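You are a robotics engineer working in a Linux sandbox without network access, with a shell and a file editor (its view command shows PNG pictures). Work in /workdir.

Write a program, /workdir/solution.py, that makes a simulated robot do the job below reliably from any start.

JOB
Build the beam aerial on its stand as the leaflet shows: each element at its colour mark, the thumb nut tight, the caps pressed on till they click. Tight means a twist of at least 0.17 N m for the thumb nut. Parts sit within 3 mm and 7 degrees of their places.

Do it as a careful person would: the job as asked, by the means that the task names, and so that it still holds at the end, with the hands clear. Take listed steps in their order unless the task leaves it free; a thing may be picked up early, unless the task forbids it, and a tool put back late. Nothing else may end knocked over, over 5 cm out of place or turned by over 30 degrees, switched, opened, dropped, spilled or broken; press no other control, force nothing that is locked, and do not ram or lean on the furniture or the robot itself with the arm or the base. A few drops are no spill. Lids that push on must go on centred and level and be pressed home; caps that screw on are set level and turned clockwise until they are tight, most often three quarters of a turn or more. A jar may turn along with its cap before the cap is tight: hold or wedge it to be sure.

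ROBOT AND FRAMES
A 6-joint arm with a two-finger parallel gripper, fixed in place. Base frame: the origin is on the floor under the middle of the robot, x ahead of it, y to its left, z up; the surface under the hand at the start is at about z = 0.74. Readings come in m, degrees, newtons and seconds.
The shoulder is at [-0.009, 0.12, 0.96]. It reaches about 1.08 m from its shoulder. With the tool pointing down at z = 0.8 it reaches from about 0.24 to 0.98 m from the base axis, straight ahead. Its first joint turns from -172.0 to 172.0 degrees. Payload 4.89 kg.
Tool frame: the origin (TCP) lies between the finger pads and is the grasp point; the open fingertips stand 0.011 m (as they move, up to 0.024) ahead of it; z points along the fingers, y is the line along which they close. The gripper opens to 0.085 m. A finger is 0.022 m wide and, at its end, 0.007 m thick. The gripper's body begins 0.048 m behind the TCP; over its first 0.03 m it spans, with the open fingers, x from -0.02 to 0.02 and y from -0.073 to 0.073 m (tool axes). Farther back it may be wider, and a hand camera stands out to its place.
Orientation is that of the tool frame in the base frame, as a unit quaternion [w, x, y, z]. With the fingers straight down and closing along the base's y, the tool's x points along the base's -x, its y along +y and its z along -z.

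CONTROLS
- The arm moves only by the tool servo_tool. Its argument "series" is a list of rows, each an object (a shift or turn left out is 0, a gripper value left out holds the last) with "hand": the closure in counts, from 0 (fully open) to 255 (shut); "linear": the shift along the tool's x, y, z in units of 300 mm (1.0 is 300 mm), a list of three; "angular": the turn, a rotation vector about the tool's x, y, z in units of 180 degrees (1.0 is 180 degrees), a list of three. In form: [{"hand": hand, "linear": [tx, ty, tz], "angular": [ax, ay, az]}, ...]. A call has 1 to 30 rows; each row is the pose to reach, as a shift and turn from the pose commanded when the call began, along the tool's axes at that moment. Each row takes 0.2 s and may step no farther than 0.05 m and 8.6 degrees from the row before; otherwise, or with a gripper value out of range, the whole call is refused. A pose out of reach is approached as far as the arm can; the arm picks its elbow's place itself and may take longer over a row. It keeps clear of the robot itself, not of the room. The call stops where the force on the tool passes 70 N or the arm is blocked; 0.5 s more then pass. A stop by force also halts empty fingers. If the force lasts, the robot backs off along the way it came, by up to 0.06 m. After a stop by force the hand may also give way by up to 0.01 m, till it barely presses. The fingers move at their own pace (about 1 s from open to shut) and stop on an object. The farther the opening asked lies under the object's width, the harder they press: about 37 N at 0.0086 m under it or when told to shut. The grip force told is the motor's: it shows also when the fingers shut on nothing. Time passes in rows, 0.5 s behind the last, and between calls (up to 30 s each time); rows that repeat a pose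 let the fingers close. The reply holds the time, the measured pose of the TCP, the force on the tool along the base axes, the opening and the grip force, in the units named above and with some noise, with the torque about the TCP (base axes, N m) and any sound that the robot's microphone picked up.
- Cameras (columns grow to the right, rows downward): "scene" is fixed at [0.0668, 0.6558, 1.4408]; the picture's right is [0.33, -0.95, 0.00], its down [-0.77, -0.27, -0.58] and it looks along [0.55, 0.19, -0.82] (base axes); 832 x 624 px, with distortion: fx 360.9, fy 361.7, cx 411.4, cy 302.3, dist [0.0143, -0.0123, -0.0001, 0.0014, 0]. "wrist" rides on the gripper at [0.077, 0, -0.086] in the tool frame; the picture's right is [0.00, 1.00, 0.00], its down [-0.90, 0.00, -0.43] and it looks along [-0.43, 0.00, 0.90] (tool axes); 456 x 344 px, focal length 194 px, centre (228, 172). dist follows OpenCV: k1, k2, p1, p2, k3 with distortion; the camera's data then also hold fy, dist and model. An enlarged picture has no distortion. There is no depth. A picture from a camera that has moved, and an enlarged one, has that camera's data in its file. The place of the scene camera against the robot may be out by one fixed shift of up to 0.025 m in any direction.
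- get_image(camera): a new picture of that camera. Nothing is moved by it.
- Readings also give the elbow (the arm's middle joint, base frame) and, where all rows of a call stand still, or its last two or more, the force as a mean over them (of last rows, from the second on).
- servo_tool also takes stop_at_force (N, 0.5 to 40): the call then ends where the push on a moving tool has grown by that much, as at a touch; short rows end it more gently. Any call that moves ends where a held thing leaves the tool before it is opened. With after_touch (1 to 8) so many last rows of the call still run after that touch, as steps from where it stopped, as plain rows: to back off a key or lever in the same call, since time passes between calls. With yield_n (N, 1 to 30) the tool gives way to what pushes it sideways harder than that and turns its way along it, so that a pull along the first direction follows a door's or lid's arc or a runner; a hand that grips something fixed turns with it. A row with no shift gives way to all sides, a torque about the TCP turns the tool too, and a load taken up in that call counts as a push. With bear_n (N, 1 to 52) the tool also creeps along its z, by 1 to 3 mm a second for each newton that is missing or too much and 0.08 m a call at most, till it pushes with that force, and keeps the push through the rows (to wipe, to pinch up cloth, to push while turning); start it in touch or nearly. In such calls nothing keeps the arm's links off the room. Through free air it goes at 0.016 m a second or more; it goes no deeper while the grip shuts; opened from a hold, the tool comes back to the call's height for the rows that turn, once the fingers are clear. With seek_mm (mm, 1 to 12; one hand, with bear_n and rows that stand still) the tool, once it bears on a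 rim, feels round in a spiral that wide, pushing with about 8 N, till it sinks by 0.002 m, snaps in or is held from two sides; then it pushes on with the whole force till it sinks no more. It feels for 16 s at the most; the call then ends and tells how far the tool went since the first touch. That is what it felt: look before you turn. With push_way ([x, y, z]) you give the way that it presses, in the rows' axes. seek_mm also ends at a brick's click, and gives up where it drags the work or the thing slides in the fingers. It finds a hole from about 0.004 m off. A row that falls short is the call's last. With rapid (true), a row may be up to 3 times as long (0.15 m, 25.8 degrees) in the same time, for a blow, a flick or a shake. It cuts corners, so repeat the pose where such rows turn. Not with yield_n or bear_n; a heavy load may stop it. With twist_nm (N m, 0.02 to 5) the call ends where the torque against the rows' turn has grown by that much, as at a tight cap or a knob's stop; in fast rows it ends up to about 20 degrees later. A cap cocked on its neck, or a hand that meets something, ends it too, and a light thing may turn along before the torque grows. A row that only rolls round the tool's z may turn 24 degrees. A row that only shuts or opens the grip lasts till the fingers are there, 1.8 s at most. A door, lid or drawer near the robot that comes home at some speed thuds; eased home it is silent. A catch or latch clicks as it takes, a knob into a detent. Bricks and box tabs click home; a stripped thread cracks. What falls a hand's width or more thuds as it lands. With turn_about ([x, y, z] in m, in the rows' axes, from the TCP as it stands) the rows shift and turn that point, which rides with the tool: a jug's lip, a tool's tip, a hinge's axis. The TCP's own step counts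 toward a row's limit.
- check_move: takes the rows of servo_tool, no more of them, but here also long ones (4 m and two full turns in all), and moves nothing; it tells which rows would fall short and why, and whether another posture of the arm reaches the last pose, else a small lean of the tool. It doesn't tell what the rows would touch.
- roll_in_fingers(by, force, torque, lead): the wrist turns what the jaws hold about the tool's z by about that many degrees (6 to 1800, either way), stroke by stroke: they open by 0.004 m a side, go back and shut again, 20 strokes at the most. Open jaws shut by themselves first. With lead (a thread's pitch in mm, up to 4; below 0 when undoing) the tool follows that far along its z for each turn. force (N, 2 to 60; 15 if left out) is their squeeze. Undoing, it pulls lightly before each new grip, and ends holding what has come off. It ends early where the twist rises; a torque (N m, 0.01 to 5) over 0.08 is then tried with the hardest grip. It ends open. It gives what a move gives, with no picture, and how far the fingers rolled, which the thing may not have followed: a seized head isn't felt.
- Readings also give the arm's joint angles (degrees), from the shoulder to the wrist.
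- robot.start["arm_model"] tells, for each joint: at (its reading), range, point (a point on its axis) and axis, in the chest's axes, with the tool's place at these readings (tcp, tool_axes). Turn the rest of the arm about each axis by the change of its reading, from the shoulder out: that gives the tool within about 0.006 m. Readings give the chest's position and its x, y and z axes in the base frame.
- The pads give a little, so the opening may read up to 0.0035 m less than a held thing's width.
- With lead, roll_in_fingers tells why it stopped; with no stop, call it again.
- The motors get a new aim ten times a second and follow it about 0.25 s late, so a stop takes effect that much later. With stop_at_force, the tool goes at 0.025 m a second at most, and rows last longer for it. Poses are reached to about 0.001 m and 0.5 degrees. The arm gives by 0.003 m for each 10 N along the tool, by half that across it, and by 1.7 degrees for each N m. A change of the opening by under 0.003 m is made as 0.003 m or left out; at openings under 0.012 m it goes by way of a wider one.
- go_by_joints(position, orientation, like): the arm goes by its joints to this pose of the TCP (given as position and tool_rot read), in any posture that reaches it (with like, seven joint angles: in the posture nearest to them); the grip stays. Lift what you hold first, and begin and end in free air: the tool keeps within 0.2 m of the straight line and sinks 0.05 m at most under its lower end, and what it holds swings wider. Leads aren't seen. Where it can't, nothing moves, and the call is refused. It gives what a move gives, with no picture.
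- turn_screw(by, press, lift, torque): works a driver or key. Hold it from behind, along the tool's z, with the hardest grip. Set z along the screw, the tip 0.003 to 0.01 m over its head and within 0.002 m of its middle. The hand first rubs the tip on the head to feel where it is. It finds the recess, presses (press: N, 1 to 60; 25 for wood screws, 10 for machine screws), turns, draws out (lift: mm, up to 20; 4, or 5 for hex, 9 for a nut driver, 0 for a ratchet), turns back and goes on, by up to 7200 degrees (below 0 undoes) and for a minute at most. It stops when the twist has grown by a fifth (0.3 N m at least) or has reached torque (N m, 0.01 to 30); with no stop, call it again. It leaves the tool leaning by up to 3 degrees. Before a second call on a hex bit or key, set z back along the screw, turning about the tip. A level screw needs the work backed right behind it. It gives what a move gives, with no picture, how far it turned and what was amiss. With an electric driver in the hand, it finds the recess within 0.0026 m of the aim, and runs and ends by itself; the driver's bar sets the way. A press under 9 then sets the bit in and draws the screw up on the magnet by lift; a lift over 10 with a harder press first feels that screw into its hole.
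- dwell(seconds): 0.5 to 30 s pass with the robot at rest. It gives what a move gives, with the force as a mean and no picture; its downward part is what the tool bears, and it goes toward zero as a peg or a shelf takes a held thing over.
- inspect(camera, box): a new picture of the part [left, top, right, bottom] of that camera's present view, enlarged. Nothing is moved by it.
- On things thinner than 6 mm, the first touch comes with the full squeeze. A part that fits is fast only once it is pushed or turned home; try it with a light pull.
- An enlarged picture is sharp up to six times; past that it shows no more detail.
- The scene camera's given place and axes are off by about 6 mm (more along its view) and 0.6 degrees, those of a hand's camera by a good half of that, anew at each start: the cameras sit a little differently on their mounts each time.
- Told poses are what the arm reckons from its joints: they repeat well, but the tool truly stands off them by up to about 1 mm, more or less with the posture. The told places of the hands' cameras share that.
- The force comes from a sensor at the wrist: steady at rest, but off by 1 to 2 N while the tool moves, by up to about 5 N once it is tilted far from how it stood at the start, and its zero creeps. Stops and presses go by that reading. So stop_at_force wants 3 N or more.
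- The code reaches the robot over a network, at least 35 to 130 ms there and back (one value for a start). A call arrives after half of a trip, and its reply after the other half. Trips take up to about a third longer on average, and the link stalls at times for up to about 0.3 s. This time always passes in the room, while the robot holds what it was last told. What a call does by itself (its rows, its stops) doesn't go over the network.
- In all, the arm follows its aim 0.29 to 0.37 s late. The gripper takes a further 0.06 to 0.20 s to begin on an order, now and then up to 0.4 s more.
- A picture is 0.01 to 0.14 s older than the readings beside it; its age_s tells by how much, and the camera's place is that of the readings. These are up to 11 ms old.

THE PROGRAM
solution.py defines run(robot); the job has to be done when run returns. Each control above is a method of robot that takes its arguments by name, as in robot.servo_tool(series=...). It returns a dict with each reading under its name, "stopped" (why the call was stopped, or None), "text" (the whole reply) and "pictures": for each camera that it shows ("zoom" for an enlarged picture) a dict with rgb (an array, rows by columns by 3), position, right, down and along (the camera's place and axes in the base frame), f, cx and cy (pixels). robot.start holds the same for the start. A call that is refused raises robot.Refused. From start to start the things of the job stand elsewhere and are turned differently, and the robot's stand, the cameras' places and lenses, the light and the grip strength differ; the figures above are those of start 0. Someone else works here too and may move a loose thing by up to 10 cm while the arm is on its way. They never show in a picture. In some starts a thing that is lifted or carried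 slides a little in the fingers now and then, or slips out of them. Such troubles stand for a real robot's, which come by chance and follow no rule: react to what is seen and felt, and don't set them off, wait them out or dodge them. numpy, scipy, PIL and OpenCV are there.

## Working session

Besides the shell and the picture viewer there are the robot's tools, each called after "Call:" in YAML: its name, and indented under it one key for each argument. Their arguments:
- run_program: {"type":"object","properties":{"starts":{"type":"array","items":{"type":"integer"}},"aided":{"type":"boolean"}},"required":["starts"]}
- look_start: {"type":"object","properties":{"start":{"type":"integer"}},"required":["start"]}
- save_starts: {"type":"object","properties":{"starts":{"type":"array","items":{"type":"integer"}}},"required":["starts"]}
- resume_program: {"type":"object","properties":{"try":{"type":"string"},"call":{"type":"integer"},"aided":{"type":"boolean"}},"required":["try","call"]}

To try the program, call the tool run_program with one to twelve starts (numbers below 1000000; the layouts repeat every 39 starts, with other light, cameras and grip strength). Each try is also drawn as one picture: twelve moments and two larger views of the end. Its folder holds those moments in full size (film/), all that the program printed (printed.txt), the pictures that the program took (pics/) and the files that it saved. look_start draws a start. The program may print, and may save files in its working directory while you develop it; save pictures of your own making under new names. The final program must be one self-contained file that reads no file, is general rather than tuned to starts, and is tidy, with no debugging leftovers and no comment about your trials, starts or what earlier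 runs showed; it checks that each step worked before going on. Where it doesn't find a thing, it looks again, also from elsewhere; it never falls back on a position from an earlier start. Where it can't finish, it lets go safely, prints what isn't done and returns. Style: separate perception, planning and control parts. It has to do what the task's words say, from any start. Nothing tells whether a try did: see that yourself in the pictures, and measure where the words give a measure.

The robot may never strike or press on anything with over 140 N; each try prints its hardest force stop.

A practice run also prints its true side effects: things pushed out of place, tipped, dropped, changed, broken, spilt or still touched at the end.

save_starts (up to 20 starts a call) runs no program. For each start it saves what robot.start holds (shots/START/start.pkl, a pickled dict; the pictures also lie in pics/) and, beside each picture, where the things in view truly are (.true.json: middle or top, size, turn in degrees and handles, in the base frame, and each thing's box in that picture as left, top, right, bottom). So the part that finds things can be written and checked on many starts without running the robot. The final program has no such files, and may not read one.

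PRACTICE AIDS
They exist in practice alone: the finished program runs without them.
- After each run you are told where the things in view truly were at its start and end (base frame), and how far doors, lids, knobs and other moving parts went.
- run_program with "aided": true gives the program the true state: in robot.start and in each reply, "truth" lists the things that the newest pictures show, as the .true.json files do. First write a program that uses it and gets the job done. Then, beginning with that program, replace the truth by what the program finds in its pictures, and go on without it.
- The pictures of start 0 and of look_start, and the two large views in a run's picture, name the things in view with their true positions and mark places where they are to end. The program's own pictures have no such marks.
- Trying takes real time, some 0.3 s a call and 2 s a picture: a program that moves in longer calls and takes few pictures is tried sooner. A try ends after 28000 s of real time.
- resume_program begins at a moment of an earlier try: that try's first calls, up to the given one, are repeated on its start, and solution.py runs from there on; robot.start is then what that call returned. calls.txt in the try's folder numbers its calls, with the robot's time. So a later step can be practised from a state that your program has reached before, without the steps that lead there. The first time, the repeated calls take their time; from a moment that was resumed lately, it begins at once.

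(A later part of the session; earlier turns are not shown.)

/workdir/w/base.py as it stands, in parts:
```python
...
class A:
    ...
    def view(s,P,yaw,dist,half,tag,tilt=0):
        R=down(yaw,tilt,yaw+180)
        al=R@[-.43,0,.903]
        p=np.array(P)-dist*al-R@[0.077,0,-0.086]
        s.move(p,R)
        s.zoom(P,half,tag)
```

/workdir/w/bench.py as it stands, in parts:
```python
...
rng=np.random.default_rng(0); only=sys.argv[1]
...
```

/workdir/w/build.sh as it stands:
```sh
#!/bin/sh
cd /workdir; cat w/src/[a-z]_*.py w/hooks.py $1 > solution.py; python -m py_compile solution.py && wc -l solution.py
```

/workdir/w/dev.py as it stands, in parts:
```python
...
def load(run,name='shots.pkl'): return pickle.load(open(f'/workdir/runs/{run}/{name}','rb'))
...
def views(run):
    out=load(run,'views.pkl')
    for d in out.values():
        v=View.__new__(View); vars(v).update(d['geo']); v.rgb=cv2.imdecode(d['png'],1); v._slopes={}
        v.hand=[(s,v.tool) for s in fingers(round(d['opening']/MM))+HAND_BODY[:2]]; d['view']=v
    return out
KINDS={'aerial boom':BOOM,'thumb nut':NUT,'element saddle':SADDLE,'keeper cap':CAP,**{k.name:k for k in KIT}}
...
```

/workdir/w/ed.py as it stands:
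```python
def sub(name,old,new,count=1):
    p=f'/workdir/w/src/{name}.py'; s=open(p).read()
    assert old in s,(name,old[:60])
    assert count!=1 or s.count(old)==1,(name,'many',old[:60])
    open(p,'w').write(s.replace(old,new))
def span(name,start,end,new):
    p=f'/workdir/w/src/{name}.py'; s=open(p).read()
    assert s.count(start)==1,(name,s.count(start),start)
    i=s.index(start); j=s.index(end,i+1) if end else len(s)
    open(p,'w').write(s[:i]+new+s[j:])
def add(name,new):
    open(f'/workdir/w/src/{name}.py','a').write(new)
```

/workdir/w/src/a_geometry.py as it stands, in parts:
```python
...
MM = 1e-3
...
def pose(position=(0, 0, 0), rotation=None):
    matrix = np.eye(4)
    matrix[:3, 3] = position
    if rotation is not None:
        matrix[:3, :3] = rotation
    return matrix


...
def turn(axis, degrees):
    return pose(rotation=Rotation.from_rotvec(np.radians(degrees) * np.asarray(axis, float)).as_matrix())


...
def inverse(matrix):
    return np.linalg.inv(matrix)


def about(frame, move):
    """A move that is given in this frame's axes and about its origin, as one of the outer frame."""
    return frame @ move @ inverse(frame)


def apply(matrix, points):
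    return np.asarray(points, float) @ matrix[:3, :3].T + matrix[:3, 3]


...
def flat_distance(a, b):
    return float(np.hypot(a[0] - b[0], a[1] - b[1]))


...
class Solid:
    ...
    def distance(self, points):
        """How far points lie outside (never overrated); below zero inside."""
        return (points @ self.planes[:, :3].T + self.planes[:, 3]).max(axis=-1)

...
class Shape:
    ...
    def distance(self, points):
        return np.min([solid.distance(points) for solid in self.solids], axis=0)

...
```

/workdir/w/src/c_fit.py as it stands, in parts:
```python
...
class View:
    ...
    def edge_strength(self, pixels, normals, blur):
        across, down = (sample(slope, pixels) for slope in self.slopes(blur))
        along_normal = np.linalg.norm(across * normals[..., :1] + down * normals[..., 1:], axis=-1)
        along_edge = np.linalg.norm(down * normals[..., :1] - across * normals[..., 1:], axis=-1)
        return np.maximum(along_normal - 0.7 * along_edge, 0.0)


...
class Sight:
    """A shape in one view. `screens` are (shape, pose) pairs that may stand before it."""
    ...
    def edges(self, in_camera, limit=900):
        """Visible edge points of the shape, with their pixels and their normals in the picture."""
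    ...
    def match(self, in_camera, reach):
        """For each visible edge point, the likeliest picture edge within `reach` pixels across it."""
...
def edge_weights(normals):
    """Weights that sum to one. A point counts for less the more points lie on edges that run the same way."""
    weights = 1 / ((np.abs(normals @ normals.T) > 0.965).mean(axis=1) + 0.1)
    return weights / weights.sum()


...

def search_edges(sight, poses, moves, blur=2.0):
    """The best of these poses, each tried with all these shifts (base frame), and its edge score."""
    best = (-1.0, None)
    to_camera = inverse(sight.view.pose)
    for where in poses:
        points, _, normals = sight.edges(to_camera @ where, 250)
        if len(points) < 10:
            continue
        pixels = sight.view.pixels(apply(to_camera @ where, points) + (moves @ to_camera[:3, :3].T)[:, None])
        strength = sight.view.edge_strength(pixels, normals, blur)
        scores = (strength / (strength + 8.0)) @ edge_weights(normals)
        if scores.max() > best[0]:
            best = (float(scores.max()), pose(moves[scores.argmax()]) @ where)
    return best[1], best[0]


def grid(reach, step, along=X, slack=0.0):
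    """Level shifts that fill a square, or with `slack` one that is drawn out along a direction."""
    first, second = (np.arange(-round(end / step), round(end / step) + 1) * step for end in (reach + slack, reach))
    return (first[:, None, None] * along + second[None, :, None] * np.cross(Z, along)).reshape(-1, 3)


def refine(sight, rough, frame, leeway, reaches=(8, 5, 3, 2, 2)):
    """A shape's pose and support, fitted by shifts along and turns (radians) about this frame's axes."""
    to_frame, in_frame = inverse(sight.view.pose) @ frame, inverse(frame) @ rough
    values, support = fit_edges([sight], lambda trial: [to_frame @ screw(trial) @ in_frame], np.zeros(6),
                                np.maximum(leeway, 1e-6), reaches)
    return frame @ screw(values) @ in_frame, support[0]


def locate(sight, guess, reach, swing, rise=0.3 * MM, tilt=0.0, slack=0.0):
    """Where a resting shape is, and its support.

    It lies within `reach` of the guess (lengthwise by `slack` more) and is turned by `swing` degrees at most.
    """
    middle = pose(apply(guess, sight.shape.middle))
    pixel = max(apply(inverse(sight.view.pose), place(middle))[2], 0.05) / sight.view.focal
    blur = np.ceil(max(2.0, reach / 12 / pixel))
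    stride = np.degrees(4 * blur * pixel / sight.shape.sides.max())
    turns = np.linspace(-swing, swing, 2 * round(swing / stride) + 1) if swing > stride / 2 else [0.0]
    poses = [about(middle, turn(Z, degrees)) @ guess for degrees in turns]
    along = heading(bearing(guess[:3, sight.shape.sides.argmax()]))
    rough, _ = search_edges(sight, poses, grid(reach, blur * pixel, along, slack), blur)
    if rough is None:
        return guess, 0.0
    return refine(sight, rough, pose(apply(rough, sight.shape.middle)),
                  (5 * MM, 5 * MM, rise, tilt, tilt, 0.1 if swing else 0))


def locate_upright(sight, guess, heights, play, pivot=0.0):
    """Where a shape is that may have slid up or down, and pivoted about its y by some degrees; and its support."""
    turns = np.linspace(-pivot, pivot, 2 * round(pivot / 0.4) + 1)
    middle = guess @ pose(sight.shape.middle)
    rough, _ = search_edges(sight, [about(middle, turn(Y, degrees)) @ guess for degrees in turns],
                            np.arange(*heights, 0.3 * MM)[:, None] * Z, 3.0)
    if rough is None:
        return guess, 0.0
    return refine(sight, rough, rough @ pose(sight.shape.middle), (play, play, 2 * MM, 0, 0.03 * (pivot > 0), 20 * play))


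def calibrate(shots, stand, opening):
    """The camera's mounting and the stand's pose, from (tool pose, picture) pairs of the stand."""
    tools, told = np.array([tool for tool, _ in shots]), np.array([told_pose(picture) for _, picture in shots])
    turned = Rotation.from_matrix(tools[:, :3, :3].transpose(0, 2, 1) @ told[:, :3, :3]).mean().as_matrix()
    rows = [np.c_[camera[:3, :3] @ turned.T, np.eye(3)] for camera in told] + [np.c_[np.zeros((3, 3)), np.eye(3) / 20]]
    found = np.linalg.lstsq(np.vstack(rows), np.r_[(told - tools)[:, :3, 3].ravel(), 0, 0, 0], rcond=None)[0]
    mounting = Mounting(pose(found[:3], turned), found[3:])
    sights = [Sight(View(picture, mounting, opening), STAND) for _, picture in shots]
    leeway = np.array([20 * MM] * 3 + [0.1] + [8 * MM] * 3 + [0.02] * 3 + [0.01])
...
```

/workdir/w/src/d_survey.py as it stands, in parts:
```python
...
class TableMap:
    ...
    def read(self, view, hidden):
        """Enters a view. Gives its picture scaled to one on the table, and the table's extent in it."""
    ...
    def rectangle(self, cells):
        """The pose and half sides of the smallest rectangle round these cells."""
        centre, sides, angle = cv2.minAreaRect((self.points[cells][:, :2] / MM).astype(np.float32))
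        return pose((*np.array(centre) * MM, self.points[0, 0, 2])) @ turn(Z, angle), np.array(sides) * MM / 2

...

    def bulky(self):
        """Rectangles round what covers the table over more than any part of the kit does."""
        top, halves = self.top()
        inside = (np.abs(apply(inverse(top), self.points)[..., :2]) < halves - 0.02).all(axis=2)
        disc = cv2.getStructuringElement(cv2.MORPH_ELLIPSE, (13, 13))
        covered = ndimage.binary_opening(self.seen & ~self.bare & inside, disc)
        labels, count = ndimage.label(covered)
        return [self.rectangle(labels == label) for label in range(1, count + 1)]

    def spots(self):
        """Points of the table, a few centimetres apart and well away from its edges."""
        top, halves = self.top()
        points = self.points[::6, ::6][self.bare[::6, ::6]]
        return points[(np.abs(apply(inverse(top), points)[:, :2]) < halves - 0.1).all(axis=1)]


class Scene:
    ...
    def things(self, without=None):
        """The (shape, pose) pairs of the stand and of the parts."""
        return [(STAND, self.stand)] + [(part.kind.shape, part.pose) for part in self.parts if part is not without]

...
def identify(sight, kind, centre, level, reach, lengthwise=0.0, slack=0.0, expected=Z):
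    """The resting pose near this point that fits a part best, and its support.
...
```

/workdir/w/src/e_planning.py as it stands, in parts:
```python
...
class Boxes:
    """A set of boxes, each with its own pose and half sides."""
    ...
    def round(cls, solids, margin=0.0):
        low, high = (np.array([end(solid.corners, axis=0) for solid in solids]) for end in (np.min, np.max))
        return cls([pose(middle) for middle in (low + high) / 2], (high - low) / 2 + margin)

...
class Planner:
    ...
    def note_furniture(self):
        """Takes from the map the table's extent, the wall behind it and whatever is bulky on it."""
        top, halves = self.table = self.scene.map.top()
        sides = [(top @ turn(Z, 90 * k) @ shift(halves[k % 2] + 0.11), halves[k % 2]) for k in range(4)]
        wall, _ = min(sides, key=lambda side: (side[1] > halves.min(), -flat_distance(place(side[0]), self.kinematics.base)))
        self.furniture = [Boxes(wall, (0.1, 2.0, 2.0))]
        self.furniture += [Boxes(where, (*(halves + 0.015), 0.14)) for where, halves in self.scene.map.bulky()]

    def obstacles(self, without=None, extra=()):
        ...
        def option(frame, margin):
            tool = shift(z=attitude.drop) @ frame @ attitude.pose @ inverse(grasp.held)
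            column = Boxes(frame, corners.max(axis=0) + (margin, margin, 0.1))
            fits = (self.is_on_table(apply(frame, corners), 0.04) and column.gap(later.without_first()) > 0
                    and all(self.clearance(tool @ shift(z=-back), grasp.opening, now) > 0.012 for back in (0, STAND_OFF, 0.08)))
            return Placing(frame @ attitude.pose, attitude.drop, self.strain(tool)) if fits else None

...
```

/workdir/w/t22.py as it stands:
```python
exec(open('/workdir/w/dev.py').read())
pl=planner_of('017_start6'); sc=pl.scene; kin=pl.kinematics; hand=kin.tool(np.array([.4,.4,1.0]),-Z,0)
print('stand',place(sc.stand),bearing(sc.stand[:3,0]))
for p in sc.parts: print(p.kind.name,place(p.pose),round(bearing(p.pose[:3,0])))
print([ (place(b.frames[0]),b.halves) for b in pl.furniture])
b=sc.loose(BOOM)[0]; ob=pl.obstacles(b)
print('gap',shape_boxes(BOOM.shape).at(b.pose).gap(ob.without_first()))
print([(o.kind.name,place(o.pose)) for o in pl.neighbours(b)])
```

View /workdir/w/v2.png

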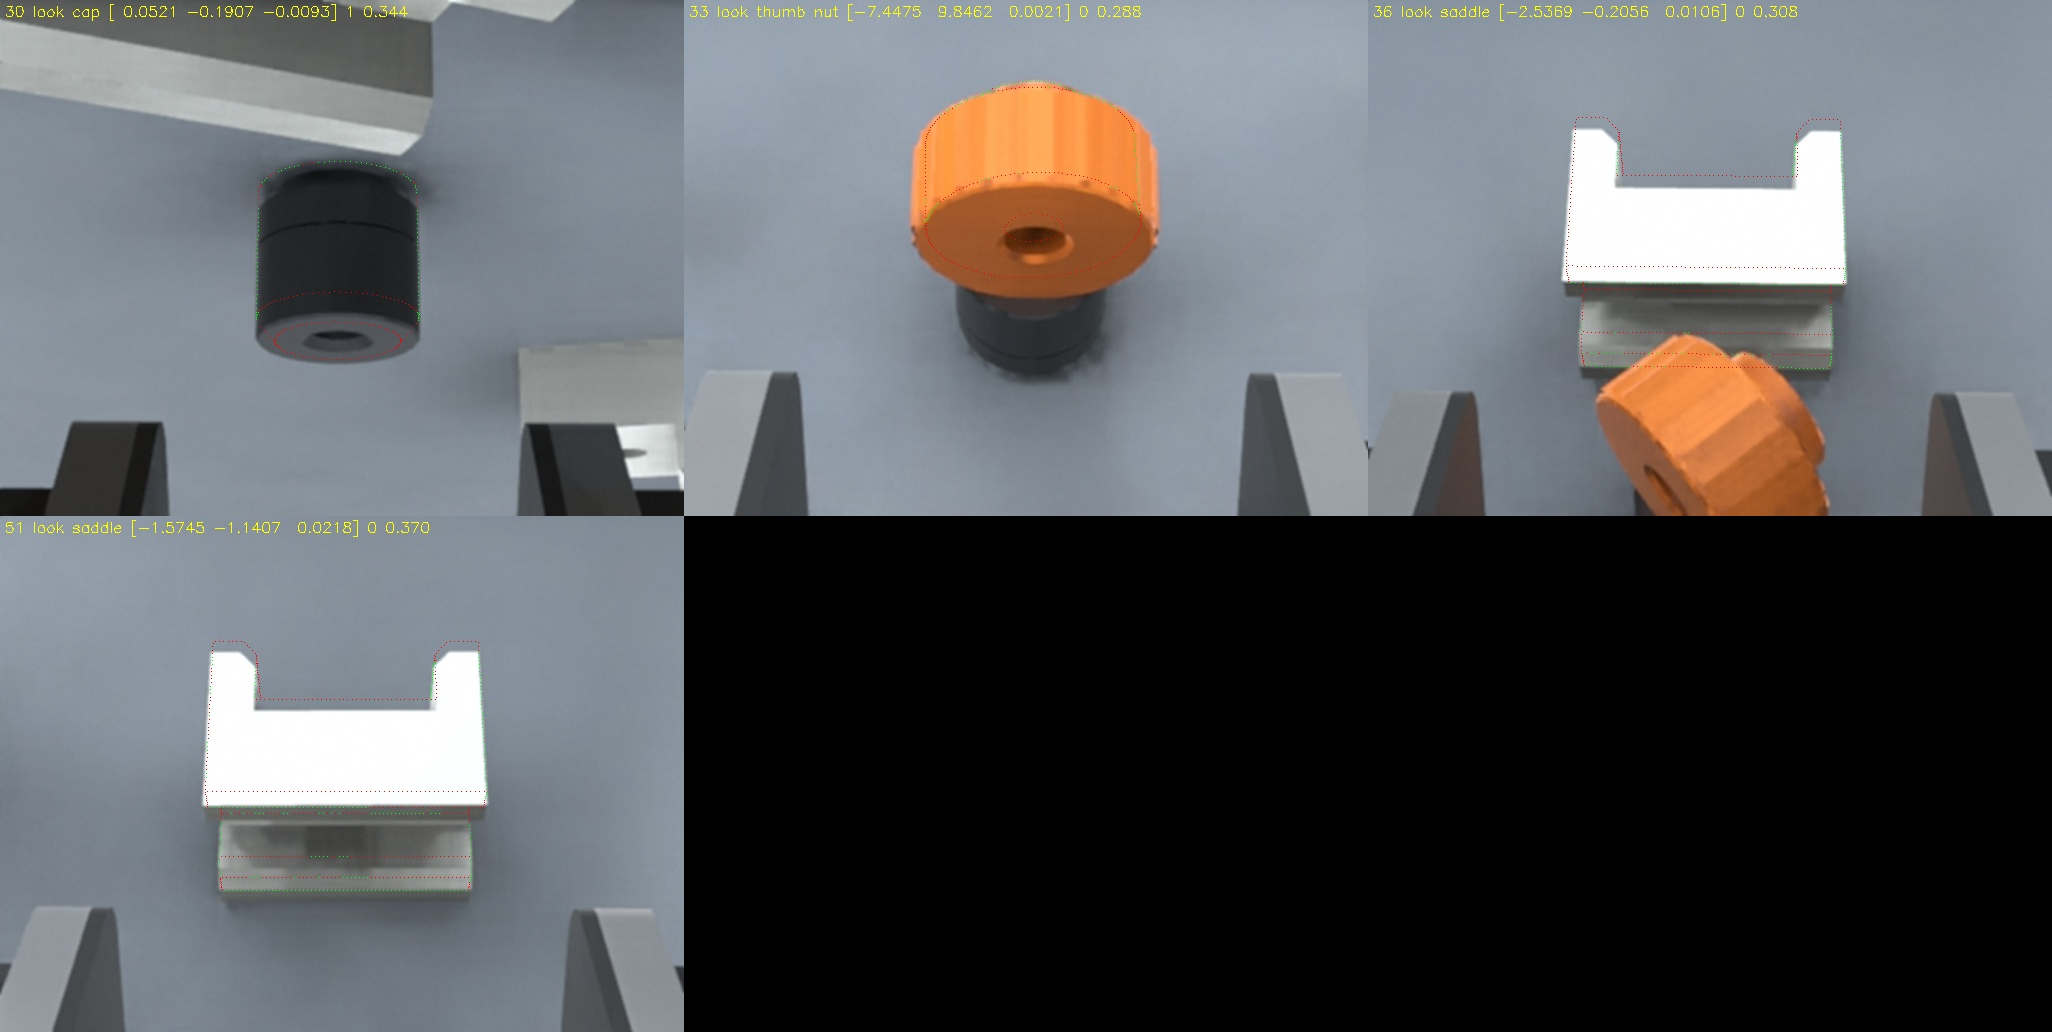

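View /workdir/w/v.png

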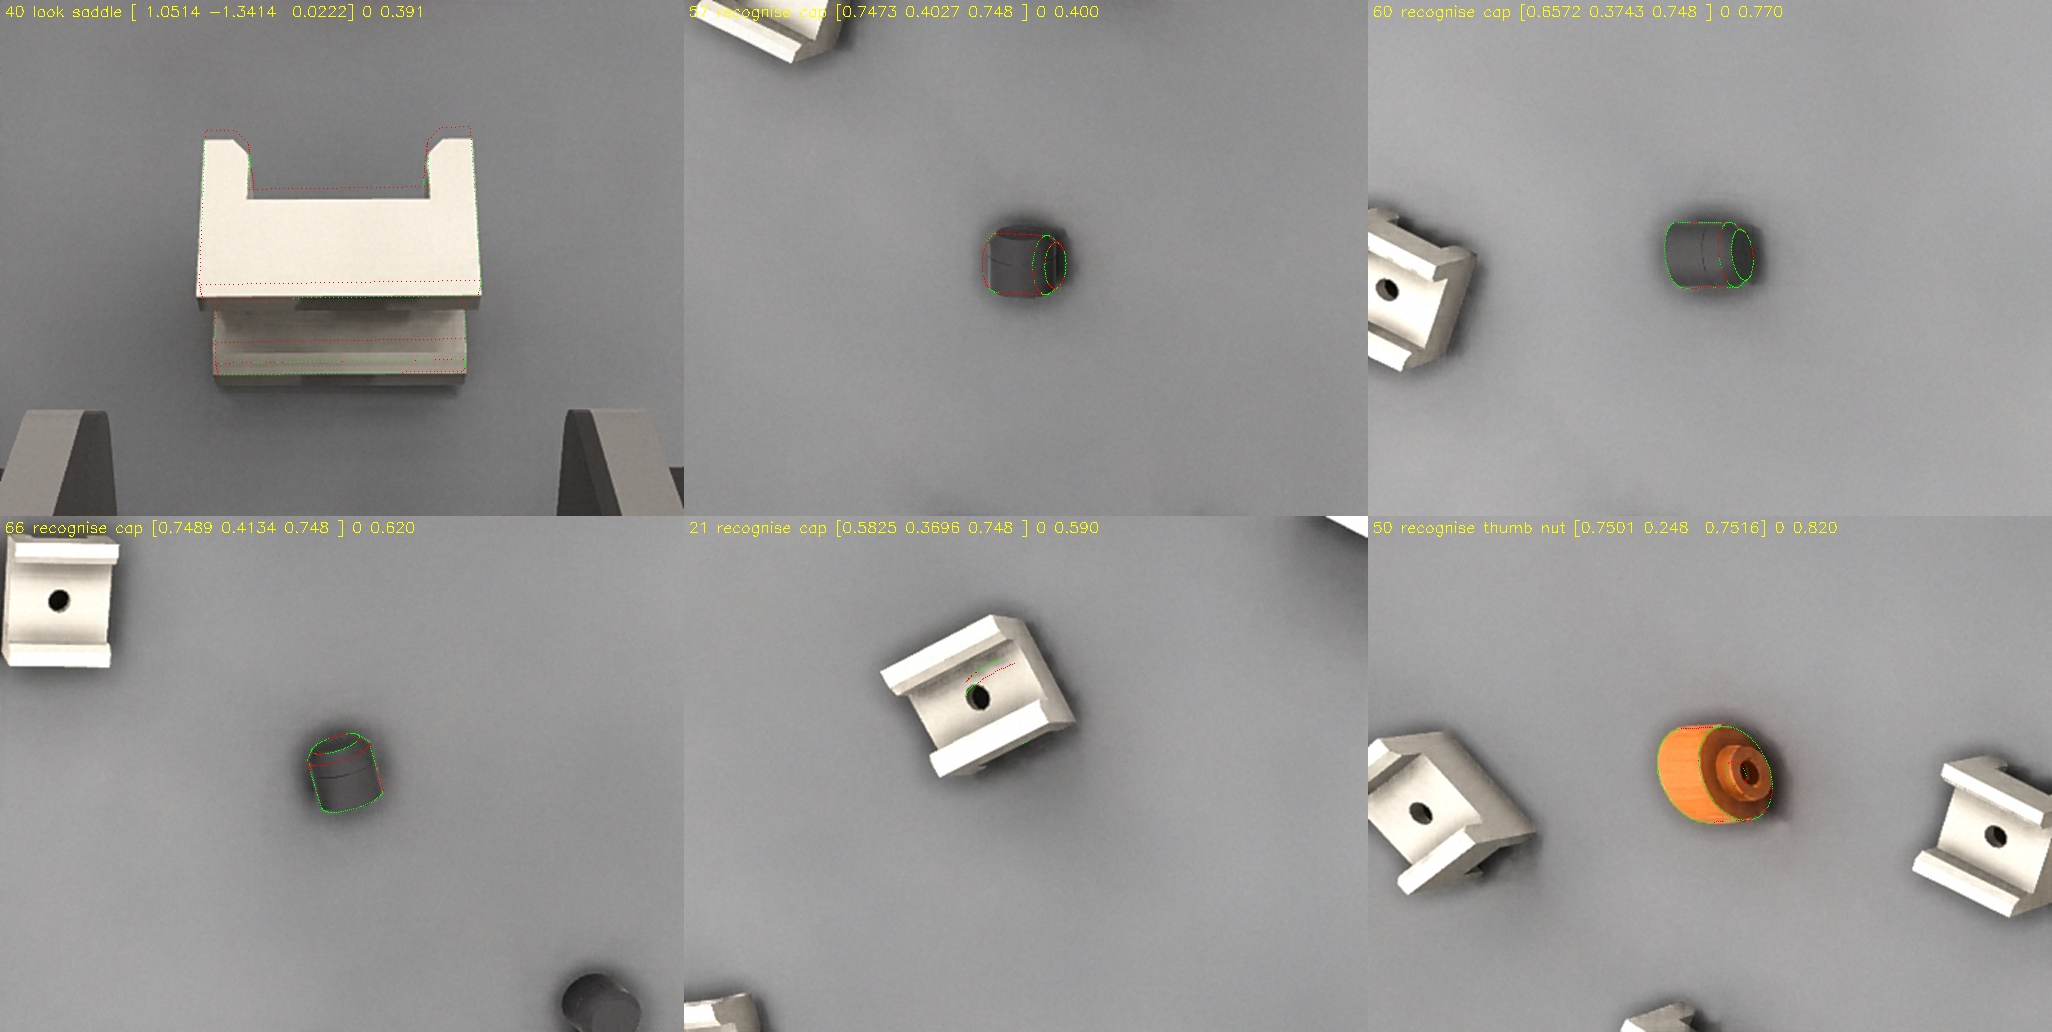

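```bash
cd /workdir; cat w/bench.py; for r in runs/01[1-7]*; do ls $r/views.pkl 2>/dev/null; done; python - <<'E'
exec(open('/workdir/w/dev.py').read())
V=views('017_start4')
for i in (30,36,51): print(V[i]['words'],[ (t['name'],t['centre'],t.get('tilt')) for t in V[i]['truth']][:20])
print(V[51]['truth'][0])
E
```

```text
exec(open('/workdir/w/dev.py').read())
import re
def hyp(sight,kind,centre,level,reach,lengthwise):
    found=[]
    for attitude in kind.attitudes:
        on_end = abs(attitude[2, 2]) > 0.5
        if kind.is_long: first, swing = lengthwise - 90 * kind.shape.sides.argmax(), 5
        else: first, swing = 0, 0 if on_end and kind.twins is ROUND else 90
        for half in (0,) if 180 in kind.twins and (on_end or kind.is_long) else (0, 180):
            w,s=locate(sight, resting(kind, attitude, centre, first + half, level), reach, swing)
            found.append((w,s,replace(sight,only_drawn=True).support(w,-1)))
    return found
def show(f): return '  '.join(f'{s:.2f}/{h:.2f}' if h>=0 else f'{s:.2f}/ -- ' for _,s,h in f)
rng=np.random.default_rng(0); only=sys.argv[1]
for r in sys.argv[2:]:
    level=load(r,'scene.pkl')['stand'][2,3]
    for i,d in views(r).items():
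        w=d['words']
        if not re.search(only,w): continue
        if w.startswith('sample'):
            m=re.match(r'sample (.*) \[(.*)\] (\d+) (\S+) (\S+)',w); k=KINDS[m[1]]; c=np.array(eval(m[2]))+rng.normal(0,0.002,3); tilt=int(m[3]); yaw=float(m[4])
            hints=[yaw+90*k.shape.sides.argmax()+2] if not tilt or not k.is_long else [yaw+2,yaw+92]
            f=max((hyp(Sight(d['view'],k.shape),k,c,level,0.012,h) for h in hints),key=lambda f:max(x[1] for x in f)); print(r[-2:],i,k.name[:8],m[5][:4],f'{tilt:3d}',show(f))
        elif w.startswith(('look','recognise')):
            k=next(k for n,k in KINDS.items() if w.split(' ',1)[1].startswith(n)); T=d['poses'][0]
            print(r[-2:],i,w[:14],show(hyp(Sight(d['view'],k.shape),k,apply(T,k.shape.middle),level,0.008,bearing(T[:3,k.shape.sides.argmax()]))))
runs/014_start1/views.pkl
runs/014_start4/views.pkl
runs/015_start2/views.pkl
runs/015_start39/views.pkl
runs/016_start39/views.pkl
runs/017_start4/views.pkl
runs/017_start6/views.pkl
look cap [ 0.0521 -0.1907 -0.0093] 1 0.344 [('aerial boom', [0.232, 0.489, 0.764], 0), ('element saddle', [0.532, 0.332, 0.75], 0), ('red element', [0.25, 0.675, 0.747], 0), ('element saddle', [0.641, 0.291, 0.75], 0), ('gold element', [0.133, 0.892, 0.747], 0), ('element saddle', [0.54, 0.18, 0.75], 0), ('green element', [0.326, 0.657, 0.747], 0), ('element saddle', [0.49, 0.59, 0.75], 0), ('blue element', [0.145, 0.732, 0.747], 0), ('element saddle', [0.76, 0.13, 0.75], 0), ('purple element', [0.228, 0.734, 0.747], 0), ('thumb nut', [0.457, 0.263, 0.747], 0), ('keeper cap', [0.64, 0.445, 0.748], 0), ('keeper cap', [0.619, 0.37, 0.748], 0), ('keeper cap', [0.692, 0.439, 0.748], 0), ('keeper cap', [0.754, 0.5, 0.748], 0)]
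look saddle [-2.5369 -0.2056  0.0106] 0 0.308 [('aerial boom', [0.232, 0.489, 0.764], 0), ('element saddle', [0.532, 0.332, 0.75], 0), ('red element', [0.25, 0.675, 0.747], 0), ('element saddle', [0.641, 0.291, 0.75], 0), ('gold element', [0.133, 0.892, 0.747], 0), ('element saddle', [0.57, 0.22, 0.753], 90), ('green element', [0.326, 0.657, 0.747], 0), ('element saddle', [0.49, 0.59, 0.75], 0), ('blue element', [0.145, 0.732, 0.747], 0), ('element saddle', [0.76, 0.13, 0.75], 0), ('purple element', [0.228, 0.734, 0.747], 0), ('thumb nut', [0.601, 0.222, 0.769], 90), ('keeper cap', [0.64, 0.445, 0.748], 0), ('keeper cap', [0.619, 0.37, 0.748], 0), ('keeper cap', [0.692, 0.439, 0.748], 0), ('keeper cap', [0.754, 0.5, 0.748], 0)]
look saddle [-1.5745 -1.1407  0.0218] 0 0.370 [('aerial boom', [0.72, 0.221, 0.75], 90), ('element saddle', [0.54, 0.28, 0.753], 90), ('red element', [0.25, 0.675, 0.747], 0), ('element saddle', [0.641, 0.291, 0.75], 0), ('gold element', [0.133, 0.892, 0.747], 0), ('element saddle', [0.57, 0.22, 0.753], 90), ('green element', [0.326, 0.657, 0.747], 0), ('element saddle', [0.49, 0.59, 0.75], 0), ('blue element', [0.145, 0.732, 0.747], 0), ('element saddle', [0.76, 0.13, 0.75], 0), ('purple element', [0.06, 0.76, 0.747], 90), ('thumb nut', [0.601, 0.222, 0.769], 90), ('keeper cap', [0.64, 0.445, 0.748], 0), ('keeper cap', [0.6, 0.37, 0.748], 180), ('keeper cap', [0.692, 0.439, 0.748], 0), ('keeper cap', [0.754, 0.5, 0.748], 0)]
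{'name': 'aerial boom', 'centre': [0.72, 0.221, 0.75], 'size': [0.338, 0.02, 0.048], 'yaw': 20.0, 'tilt': 90, 'foot_top_z': [0.74, 0.76]}
```

```bash
cd /workdir; cat > w/bench2.py <<'E'
exec(open('/workdir/w/dev.py').read())
import re,os
def cases():
    out=[]
    for r in ('016_start39','017_start4','017_start6','015_start39','014_start1'):
        level=load(r,'scene.pkl')['stand'][2,3]
        for i,d in views(r).items():
            w=d['words']
            if w.startswith('sample'):
                m=re.match(r'sample (.*) \[(.*)\] (\d+) (\S+) (\S+)',w); k=KINDS[m[1]]; c=np.array(eval(m[2])); tilt=int(m[3])
                if k.is_long: continue
            elif w.startswith(('look','recognise')):
                k=next(k for n,k in KINDS.items() if w.split(' ',1)[1].startswith(n)); c=apply(d['poses'][0],k.shape.middle)
                if k.is_long or not d['truth']: continue
                t=[t for t in d['truth'] if KINDS.get(t['name']) is k and flat_distance(t['centre'],c)<0.016 and t['centre'][2]<0.758]
                if not t: continue
                tilt=t[0]['tilt']
                if tilt==0 and float(w.split()[-1])>0.75 and i%4: continue
            else: continue
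            out.append((r,i,k,c,tilt,level,d['view'],w))
    return out
C=cases(); rng=np.random.default_rng(0); t0=time.time(); bad=0; sup=[]
part=int(sys.argv[1]) if len(sys.argv)>1 else 0
for r,i,k,c,tilt,level,v,w in C[part::2]:
    res=[]
    for rep in range(2):
        g=c+np.r_[rng.uniform(-1,1,2)*0.004,0]
        where,s=identify(Sight(v,k.shape),k,g,level,0.012 if rep else 0.018,expected=0*Z)
        res.append((round(np.degrees(np.arccos(np.clip(where[2,2],-1,1)))),s)); sup.append(s)
    if any(abs(a-tilt)>30 or s<0.52 for a,s in res): bad+=1; print(r,i,k.name,tilt,[(a,round(s,2)) for a,s in res],w[:9])
print(len(C[part::2]),'bad',bad,'mean',np.mean(sup),f'{(time.time()-t0)/len(sup):.2f}s each')
E
export OMP_NUM_THREADS=1 OPENBLAS_NUM_THREADS=1; python w/bench2.py 0 > /tmp/a & python w/bench2.py 1 > /tmp/b; wait; cat /tmp/a /tmp/b
```

```text
017_start4 48 cap 180 [(180, 0.73), (0, 0.34)] look cap 
014_start1 81 cap 90 [(90, 0.3), (90, 0.63)] sample ke
36 bad 2 mean 0.7652602730640223 1.44s each
017_start4 36 saddle 90 [(90, 0.31), (90, 0.31)] look sadd
017_start4 51 saddle 90 [(90, 0.37), (90, 0.87)] look sadd
017_start6 25 cap 90 [(90, 0.29), (90, 0.7)] look cap 
014_start1 57 saddle 0 [(90, 0.26), (0, 0.84)] sample el
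014_start1 80 cap 90 [(90, 0.28), (90, 0.56)] sample ke
36 bad 5 mean 0.7260220806323362 1.47s each
```

```bash
cd /workdir; cp -r w/src w/src_old2; python - <<'E'
exec(open('/workdir/w/ed.py').read())
span('c_fit','def search_edges','def grid','''def search_edges(sight, poses, moves, blur, count=1):
    """The few that fit the picture's edges best, of these poses each tried with all these shifts (base frame)."""
    found = []
    to_camera = inverse(sight.view.pose)
    for where in poses:
        points, _, normals = sight.edges(to_camera @ where, 250)
        if len(points) < 10:
            continue
        pixels = sight.view.pixels(apply(to_camera @ where, points) + (moves @ to_camera[:3, :3].T)[:, None])
        strength = sight.view.edge_strength(pixels, normals, blur)
        scores = (strength / (strength + 8.0)) @ edge_weights(normals)
        for _ in range(count):
            best = scores.argmax()
            found.append((scores[best], pose(moves[best]) @ where))
            scores[np.linalg.norm(pixels[:, 0] - pixels[best, 0], axis=1) < 2 * blur] = -1.0
    return [where for _, where in sorted(found, key=lambda option: -option[0])[:count]]


def best_supported(fits, guess):
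    return max(fits, key=lambda fit: fit[1], default=(guess, 0.0))


''')
span('c_fit','    rough, _ = search_edges(sight, poses, grid(reach','def locate_upright','''    coarse = search_edges(sight, poses, grid(reach, blur * pixel, along, slack), blur, 8)
    fine = search_edges(sight, coarse, grid(2 * blur * pixel, blur * pixel / 3, along), max(1.0, blur / 3), 2)
    leeway = (5 * MM, 5 * MM, rise, tilt, tilt, 0.1 if swing else 0)
    return best_supported([refine(sight, rough, pose(apply(rough, sight.shape.middle)), leeway) for rough in fine], guess)


''')
span('c_fit','    rough, _ = search_edges(sight, [about(middle, turn(Y','def calibrate','''    poses = [about(middle, turn(Y, degrees)) @ guess for degrees in turns]
    leeway = (play, play, 2 * MM, 0, 0.03 * (pivot > 0), 20 * play)
    return best_supported([refine(sight, rough, rough @ pose(sight.shape.middle), leeway)
                           for rough in search_edges(sight, poses, np.arange(*heights, 0.3 * MM)[:, None] * Z, 3.0, 2)], guess)


''')
E
export OMP_NUM_THREADS=1 OPENBLAS_NUM_THREADS=1; python w/bench2.py 0 > /tmp/a & python w/bench2.py 1 > /tmp/b; wait; cat /tmp/a /tmp/b
```

```text
014_start1 81 cap 90 [(90, 0.28), (90, 0.63)] sample ke
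36 bad 1 mean 0.7697540800088833 1.91s each
36 bad 0 mean 0.7696811240867301 1.94s each
```

```bash
cd /workdir; python - <<'E'
exec(open('/workdir/w/ed.py').read())
span('d_survey','    def bulky(self):','    def spots','''    def bulky(self, things):
        """Rectangles round what covers much of the table, other than these (shape, pose) pairs and their shadows."""
        top, halves = self.top()
        inside = (np.abs(apply(inverse(top), self.points)[..., :2]) < halves - 0.02).all(axis=2)
        covered = self.seen & ~self.bare & inside
        for shape, where in things:
            covered[covered] = shape.distance(apply(inverse(where), self.points[covered])) > 0.025
        disc = cv2.getStructuringElement(cv2.MORPH_ELLIPSE, (13, 13))
        labels, count = ndimage.label(ndimage.binary_opening(covered, disc))
        return [self.rectangle(labels == label) for label in range(1, count + 1)]

''')
sub('e_planning','''        self.furniture += [Boxes(where, (*(halves + 0.015), 0.14)) for where, halves in self.scene.map.bulky()]''','''        self.furniture += [Boxes(where, (*(halves + 0.015), 0.14))
                           for where, halves in self.scene.map.bulky(self.scene.things())]''')
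E
python w/t22.py | tail -3; sh w/build.sh
```

```text
[(array([0.951 , 0.9761, 0.7396]), array([[0.1, 2. , 2. ]])), (array([0.4395, 1.1421, 0.7396]), array([[0.1281, 0.1069, 0.14  ]]))]
gap 0.02
[]
2025 solution.py
```

Call:
run_program:
  starts: [6,39,26,12,7,25]
  aided: true

```text
start 6: the program ran to its end; ended at 1172 s after 479 calls; force stops 0; side effects: none; picture: runs/018_start6/film.png
truly, at the start (base frame, m): aerial boom middle [0.451, 0.55, 0.764], turned -77.0 degrees; element saddle middle [0.607, 0.677, 0.75], turned -86.0 degrees; red element middle [0.387, 0.856, 0.747], turned -49.0 degrees; element saddle middle [0.829, 0.284, 0.75], turned 1.0 degrees; gold element middle [0.222, 0.943, 0.747], turned -69.0 degrees; element saddle middle [0.583, 0.358, 0.75], turned 63.0 degrees; green element middle [0.5, 0.781, 0.747], turned -8.0 degrees; element saddle middle [0.685, 0.664, 0.75], turned 99.0 degrees; blue element middle [0.31, 0.899, 0.747], turned -41.0 degrees; element saddle middle [0.708, 0.342, 0.75], turned -135.0 degrees; purple element middle [0.388, 0.783, 0.747], turned -47.0 degrees; thumb nut middle [0.742, 0.458, 0.747], turned -151.0 degrees; keeper cap middle [0.689, 0.498, 0.748], turned -178.0 degrees; keeper cap middle [0.781, 0.419, 0.748], turned -45.0 degrees; keeper cap middle [0.795, 0.503, 0.748], turned 41.0 degrees; keeper cap middle [0.841, 0.438, 0.748], turned 126.0 degrees
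truly, at the end (base frame, m): aerial boom middle [0.557, 0.596, 0.828], turned -45.0 degrees; element saddle middle [0.456, 0.697, 0.826], turned -45.0 degrees; red element middle [0.456, 0.697, 0.835], turned -45.0 degrees; element saddle middle [0.657, 0.495, 0.826], turned -45.0 degrees; gold element middle [0.502, 0.651, 0.835], turned -45.0 degrees; element saddle middle [0.532, 0.621, 0.826], turned -45.0 degrees; green element middle [0.532, 0.621, 0.835], turned -45.0 degrees; element saddle middle [0.502, 0.651, 0.826], turned 135.0 degrees; blue element middle [0.596, 0.557, 0.835], turned -45.0 degrees; element saddle middle [0.596, 0.557, 0.826], turned -45.0 degrees; purple element middle [0.388, 0.783, 0.747], turned -47.0 degrees; thumb nut middle [0.562, 0.59, 0.831], turned 87.0 degrees; keeper cap middle [0.689, 0.498, 0.748], turned -178.0 degrees; keeper cap middle [0.781, 0.419, 0.748], turned -45.0 degrees; keeper cap middle [0.795, 0.503, 0.748], turned 41.0 degrees; keeper cap middle [0.841, 0.438, 0.748], turned 126.0 degrees
purple element on pin 5: there is no clear way; trying again
purple element on pin 5: there is no clear way; trying again
purple element on pin 5: the cap isn't where it was; trying again
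purple element on pin 5: the cap isn't where it was; trying again
purple element on pin 5: the cap isn't where it was; trying again
purple element on pin 5: the cap isn't where it was; trying again
purple element on pin 5: the cap isn't where it was; trying again
purple element on pin 5: the cap isn't where it was; trying again
purple element on pin 5: the cap isn't where it was; trying again
purple element on pin 5: the cap isn't where it was; trying again
Stopping: the purple element on pin 5 took too many tries.
Not done: purple element on pin 5, cap on pin 1, cap on pin 2, cap on pin 3, cap on pin 4, cap on pin 5

start 39: the program ran to its end; ended at 966 s after 448 calls; force stops 0; side effects: none; picture: runs/018_start39/film.png
truly, at the start (base frame, m): aerial boom middle [0.381, 0.453, 0.764], turned -12.0 degrees; element saddle middle [0.447, 0.61, 0.75], turned -107.0 degrees; red element middle [0.232, 0.765, 0.747], turned -44.0 degrees; element saddle middle [0.822, 0.306, 0.75], turned 130.0 degrees; gold element middle [0.151, 0.869, 0.747], turned 105.0 degrees; element saddle middle [0.65, 0.289, 0.75], turned -33.0 degrees; green element middle [0.31, 0.684, 0.747], turned -79.0 degrees; element saddle middle [0.646, 0.128, 0.75], turned -49.0 degrees; blue element middle [0.11, 0.71, 0.747], turned -48.0 degrees; element saddle middle [0.698, 0.535, 0.75], turned -68.0 degrees; purple element middle [0.185, 0.6, 0.747], turned -73.0 degrees; thumb nut middle [0.549, 0.302, 0.747], turned 133.0 degrees; keeper cap middle [0.584, 0.487, 0.748], turned -60.0 degrees; keeper cap middle [0.681, 0.476, 0.748], turned -75.0 degrees; keeper cap middle [0.712, 0.293, 0.748], turned 145.0 degrees; keeper cap middle [0.856, 0.441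, 0.748], turned 91.0 degrees
truly, at the end (base frame, m): aerial boom middle [0.416, 0.524, 0.828], turned -45.0 degrees; element saddle middle [0.315, 0.626, 0.826], turned 135.0 degrees; red element middle [0.315, 0.626, 0.835], turned -45.0 degrees; element saddle middle [0.516, 0.424, 0.826], turned 135.0 degrees; gold element middle [0.362, 0.58, 0.835], turned 135.0 degrees; element saddle middle [0.392, 0.549, 0.826], turned 135.0 degrees; green element middle [0.392, 0.549, 0.835], turned -45.0 degrees; element saddle middle [0.455, 0.486, 0.826], turned 135.0 degrees; blue element middle [0.455, 0.486, 0.835], turned -45.0 degrees; element saddle middle [0.361, 0.58, 0.826], turned -45.0 degrees; purple element middle [0.516, 0.424, 0.835], turned -45.0 degrees; thumb nut middle [0.421, 0.52, 0.831], turned -168.0 degrees; keeper cap middle [0.315, 0.626, 0.851], turned 0.0 degrees; keeper cap middle [0.361, 0.58, 0.851], turned -90.0 degrees; keeper cap middle [0.392, 0.549, 0.851], turned 143.0 degrees; keeper cap middle [0.516, 0.424, 0.851], turned 75.0 degrees
The aerial is built.

start 26: the program ran to its end; ended at 284 s after 135 calls; force stops 0; side effects: none; picture: runs/018_start26/film.png
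truly, at the start (base frame, m): aerial boom middle [0.318, 0.596, 0.764], turned 126.0 degrees; element saddle middle [0.86, 0.278, 0.75], turned -108.0 degrees; red element middle [0.35, 0.818, 0.747], turned -49.0 degrees; element saddle middle [0.489, 0.376, 0.75], turned 23.0 degrees; gold element middle [0.143, 0.859, 0.747], turned -77.0 degrees; element saddle middle [0.566, 0.31, 0.75], turned 41.0 degrees; green element middle [0.43, 0.731, 0.747], turned -64.0 degrees; element saddle middle [0.89, 0.489, 0.75], turned -176.0 degrees; blue element middle [0.237, 0.788, 0.747], turned -45.0 degrees; element saddle middle [0.722, 0.35, 0.75], turned -66.0 degrees; purple element middle [0.374, 0.779, 0.747], turned -48.0 degrees; thumb nut middle [0.604, 0.452, 0.747], turned 72.0 degrees; keeper cap middle [0.74, 0.427, 0.748], turned 165.0 degrees; keeper cap middle [0.828, 0.442, 0.748], turned -80.0 degrees; keeper cap middle [0.959, 0.541, 0.748], turned -22.0 degrees; keeper cap middle [0.885, 0.386, 0.748], turned -66.0 degrees
truly, at the end (base frame, m): aerial boom middle [0.497, 0.61, 0.829], turned -13.0 degrees; element saddle middle [0.86, 0.278, 0.75], turned -108.0 degrees; red element middle [0.35, 0.818, 0.747], turned -49.0 degrees; element saddle middle [0.489, 0.376, 0.75], turned 23.0 degrees; gold element middle [0.143, 0.859, 0.747], turned -77.0 degrees; element saddle middle [0.566, 0.31, 0.75], turned 41.0 degrees; green element middle [0.772, 0.23, 0.747], turned -120.0 degrees; element saddle middle [0.922, 0.32, 0.75], turned -140.0 degrees; blue element middle [0.237, 0.788, 0.747], turned -45.0 degrees; element saddle middle [0.722, 0.35, 0.75], turned -66.0 degrees; purple element middle [0.374, 0.779, 0.747], turned -48.0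 degrees; thumb nut middle [0.604, 0.452, 0.747], turned 72.0 degrees; keeper cap middle [0.74, 0.427, 0.748], turned 165.0 degrees; keeper cap middle [0.828, 0.442, 0.748], turned -80.0 degrees; keeper cap middle [0.959, 0.541, 0.748], turned -22.0 degrees; keeper cap middle [0.885, 0.386, 0.748], turned -66.0 degrees
boom: the part slipped out of the fingers; trying again
Stopping: the boom lies where the hand can't get at it.
Not done: boom, thumb nut, saddle on pin 1, saddle on pin 2, saddle on pin 3, saddle on pin 4, saddle on pin 5, red element on pin 1, gold element on pin 2, green element on pin 3, blue element on pin 4, purple element on pin 5, cap on pin 1, cap on pin 2, cap on pin 3, cap on pin 4, cap on pin 5

start 12: the program ran to its end; ended at 657 s after 246 calls; force stops 0; side effects: aerial green is still touched; picture: runs/018_start12/film.png
truly, at the start (base frame, m): aerial boom middle [0.391, 0.586, 0.764], turned 129.0 degrees; element saddle middle [0.633, 0.702, 0.75], turned -35.0 degrees; red element middle [0.384, 0.879, 0.747], turned -43.0 degrees; element saddle middle [0.598, 0.366, 0.75], turned -115.0 degrees; gold element middle [0.212, 0.965, 0.747], turned -74.0 degrees; element saddle middle [0.736, 0.287, 0.75], turned 56.0 degrees; green element middle [0.447, 0.712, 0.747], turned -75.0 degrees; element saddle middle [0.764, 0.556, 0.75], turned -13.0 degrees; blue element middle [0.233, 0.763, 0.747], turned -58.0 degrees; element saddle middle [0.637, 0.529, 0.75], turned 153.0 degrees; purple element middle [0.419, 0.832, 0.747], turned -38.0 degrees; thumb nut middle [0.673, 0.408, 0.747], turned 56.0 degrees; keeper cap middle [0.753, 0.502, 0.748], turned 157.0 degrees; keeper cap middle [0.742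, 0.393, 0.748], turned 3.0 degrees; keeper cap middle [0.953, 0.481, 0.748], turned 146.0 degrees; keeper cap middle [0.884, 0.459, 0.748], turned -30.0 degrees
truly, at the end (base frame, m): aerial boom middle [0.557, 0.596, 0.828], turned -45.0 degrees; element saddle middle [0.457, 0.697, 0.826], turned -45.0 degrees; red element middle [0.384, 0.879, 0.747], turned -43.0 degrees; element saddle middle [0.532, 0.621, 0.826], turned 135.0 degrees; gold element middle [0.212, 0.965, 0.747], turned -74.0 degrees; element saddle middle [0.595, 0.557, 0.826], turned 135.0 degrees; green element middle [0.537, 0.745, 0.792], turned -76.0 degrees; element saddle middle [0.502, 0.651, 0.826], turned -46.0 degrees; blue element middle [0.233, 0.763, 0.747], turned -58.0 degrees; element saddle middle [0.657, 0.495, 0.826], turned 135.0 degrees; purple element middle [0.419, 0.832, 0.747], turned -38.0 degrees; thumb nut middle [0.562, 0.591, 0.831], turned 112.0 degrees; keeper cap middle [0.753, 0.502, 0.748], turned 157.0 degrees; keeper cap middle [0.742, 0.393, 0.748], turned 3.0 degrees; keeper cap middle [0.953, 0.481, 0.748], turned 146.0 degrees; keeper cap middle [0.884, 0.459, 0.748], turned -30.0 degrees
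boom: the green element isn't where it was; trying again
red element on pin 1: there is no clear way; trying again
red element on pin 1: there is no clear way; trying again
red element on pin 1: there is no clear way; trying again
red element on pin 1: there is no clear way; trying again
red element on pin 1: there is no clear way; trying again
red element on pin 1: there is no clear way; trying again
red element on pin 1: there is no clear way; trying again
red element on pin 1: there is no clear way; trying again
red element on pin 1: there is no clear way; trying again
red element on pin 1: there is no clear way; trying again
red element on pin 1: there is no clear way; trying again
red element on pin 1: there is no clear way; trying again
red element on pin 1: there is no clear way; trying again
red element on pin 1: there is no clear way; trying again
red element on pin 1: there is no clear way; trying again
red element on pin 1: there is no clear way; trying again
red element on pin 1: there is no clear way; trying again
red element on pin 1: there is no clear way; trying again
Stopping: the red element on pin 1 took too many tries.
Not done: red element on pin 1, gold element on pin 2, green element on pin 3, blue element on pin 4, purple element on pin 5, cap on pin 1, cap on pin 2, cap on pin 3, cap on pin 4, cap on pin 5

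start 7: the program ran to its end; ended at 1081 s after 489 calls; force stops 0; side effects: none; picture: runs/018_start7/film.png
truly, at the start (base frame, m): aerial boom middle [0.336, 0.602, 0.764], turned -45.0 degrees; element saddle middle [0.644, 0.509, 0.75], turned -148.0 degrees; red element middle [0.316, 0.845, 0.747], turned -46.0 degrees; element saddle middle [0.706, 0.387, 0.75], turned 150.0 degrees; gold element middle [0.216, 0.991, 0.747], turned 85.0 degrees; element saddle middle [0.98, 0.411, 0.75], turned -116.0 degrees; green element middle [0.409, 0.717, 0.747], turned 126.0 degrees; element saddle middle [0.51, 0.466, 0.75], turned 112.0 degrees; blue element middle [0.223, 0.83, 0.747], turned -27.0 degrees; element saddle middle [0.738, 0.577, 0.75], turned -155.0 degrees; purple element middle [0.339, 0.782, 0.747], turned -61.0 degrees; thumb nut middle [0.524, 0.396, 0.747], turned -135.0 degrees; keeper cap middle [0.83, 0.555, 0.748], turned -134.0 degrees; keeper cap middle [0.717, 0.534, 0.748], turned 119.0 degrees; keeper cap middle [0.807, 0.339, 0.748], turned 23.0 degrees; keeper cap middle [0.78, 0.27, 0.748], turned 33.0 degrees
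truly, at the end (base frame, m): aerial boom middle [0.522, 0.631, 0.828], turned -45.0 degrees; element saddle middle [0.497, 0.655, 0.826], turned -45.0 degrees; red element middle [0.421, 0.731, 0.835], turned -45.0 degrees; element saddle middle [0.561, 0.592, 0.826], turned 133.0 degrees; gold element middle [0.467, 0.686, 0.835], turned 135.0 degrees; element saddle middle [0.623, 0.53, 0.826], turned 135.0 degrees; green element middle [0.498, 0.655, 0.835], turned 135.0 degrees; element saddle middle [0.421, 0.732, 0.826], turned 135.0 degrees; blue element middle [0.561, 0.592, 0.835], turned -47.0 degrees; element saddle middle [0.466, 0.686, 0.826], turned -45.0 degrees; purple element middle [0.623, 0.53, 0.835], turned -45.0 degrees; thumb nut middle [0.527, 0.626, 0.831], turned 102.0 degrees; keeper cap middle [0.467, 0.686, 0.851], turned -148.0 degrees; keeper cap middle [0.421, 0.732, 0.851], turned 45.0 degrees; keeper cap middle [0.497, 0.656, 0.851], turned 23.0 degrees; keeper cap middle [0.561, 0.592, 0.851], turned 37.0 degrees
The aerial is built.

start 25: the program ran to its end; ended at 634 s after 270 calls; force stops 0; side effects: aerial green is still touched; picture: runs/018_start25/film.png
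truly, at the start (base frame, m): aerial boom middle [0.49, 0.434, 0.764], turned 136.0 degrees; element saddle middle [0.906, 0.163, 0.75], turned -45.0 degrees; red element middle [0.317, 0.749, 0.747], turned -45.0 degrees; element saddle middle [0.595, 0.414, 0.75], turned -65.0 degrees; gold element middle [0.101, 0.809, 0.747], turned -62.0 degrees; element saddle middle [0.761, 0.335, 0.75], turned -159.0 degrees; green element middle [0.505, 0.65, 0.747], turned -72.0 degrees; element saddle middle [0.49, 0.351, 0.75], turned -164.0 degrees; blue element middle [0.341, 0.893, 0.747], turned 50.0 degrees; element saddle middle [0.744, 0.525, 0.75], turned -136.0 degrees; purple element middle [0.434, 0.807, 0.747], turned -46.0 degrees; thumb nut middle [0.751, 0.453, 0.747], turned -75.0 degrees; keeper cap middle [0.695, 0.38, 0.748], turned -21.0 degrees; keeper cap middle [0.914, 0.529, 0.748], turned -154.0 degrees; keeper cap middle [0.813, 0.248, 0.748], turned 41.0 degrees; keeper cap middle [0.957, 0.298, 0.748], turned 98.0 degrees
truly, at the end (base frame, m): aerial boom middle [0.557, 0.525, 0.828], turned -45.0 degrees; element saddle middle [0.658, 0.425, 0.826], turned -45.0 degrees; red element middle [0.456, 0.626, 0.835], turned -45.0 degrees; element saddle middle [0.456, 0.626, 0.826], turned -44.0 degrees; gold element middle [0.502, 0.58, 0.835], turned -44.0 degrees; element saddle middle [0.597, 0.486, 0.826], turned 135.0 degrees; green element middle [0.515, 0.652, 0.778], turned -71.0 degrees; element saddle middle [0.532, 0.55, 0.826], turned 135.0 degrees; blue element middle [0.341, 0.893, 0.747], turned 50.0 degrees; element saddle middle [0.502, 0.58, 0.826], turned 136.0 degrees; purple element middle [0.434, 0.807, 0.747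], turned -46.0 degrees; thumb nut middle [0.562, 0.52, 0.831], turned -125.0 degrees; keeper cap middle [0.695, 0.38, 0.748], turned -21.0 degrees; keeper cap middle [0.914, 0.529, 0.748], turned -154.0 degrees; keeper cap middle [0.811, 0.47, 0.748], turned -147.0 degrees; leaflet middle [0.738, 0.745, 0.873], turned -50.0 degrees
green element on pin 3: there is no clear way; trying again
green element on pin 3: there is no clear way; trying again
green element on pin 3: there is no clear way; trying again
green element on pin 3: there is no clear way; trying again
green element on pin 3: there is no clear way; trying again
green element on pin 3: there is no clear way; trying again
green element on pin 3: there is no clear way; trying again
green element on pin 3: there is no clear way; trying again
green element on pin 3: there is no clear way; trying again
green element on pin 3: there is no clear way; trying again
green element on pin 3: there is no clear way; trying again
green element on pin 3: there is no clear way; trying again
green element on pin 3: there is no clear way; trying again
green element on pin 3: there is no clear way; trying again
green element on pin 3: there is no clear way; trying again
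green element on pin 3: there is no clear way; trying again
green element on pin 3: there is no clear way; trying again
green element on pin 3: there is no clear way; trying again
Stopping: the green element on pin 3 took too many tries.
Not done: green element on pin 3, blue element on pin 4, purple element on pin 5, cap on pin 1, cap on pin 2, cap on pin 3, cap on pin 4, cap on pin 5
```

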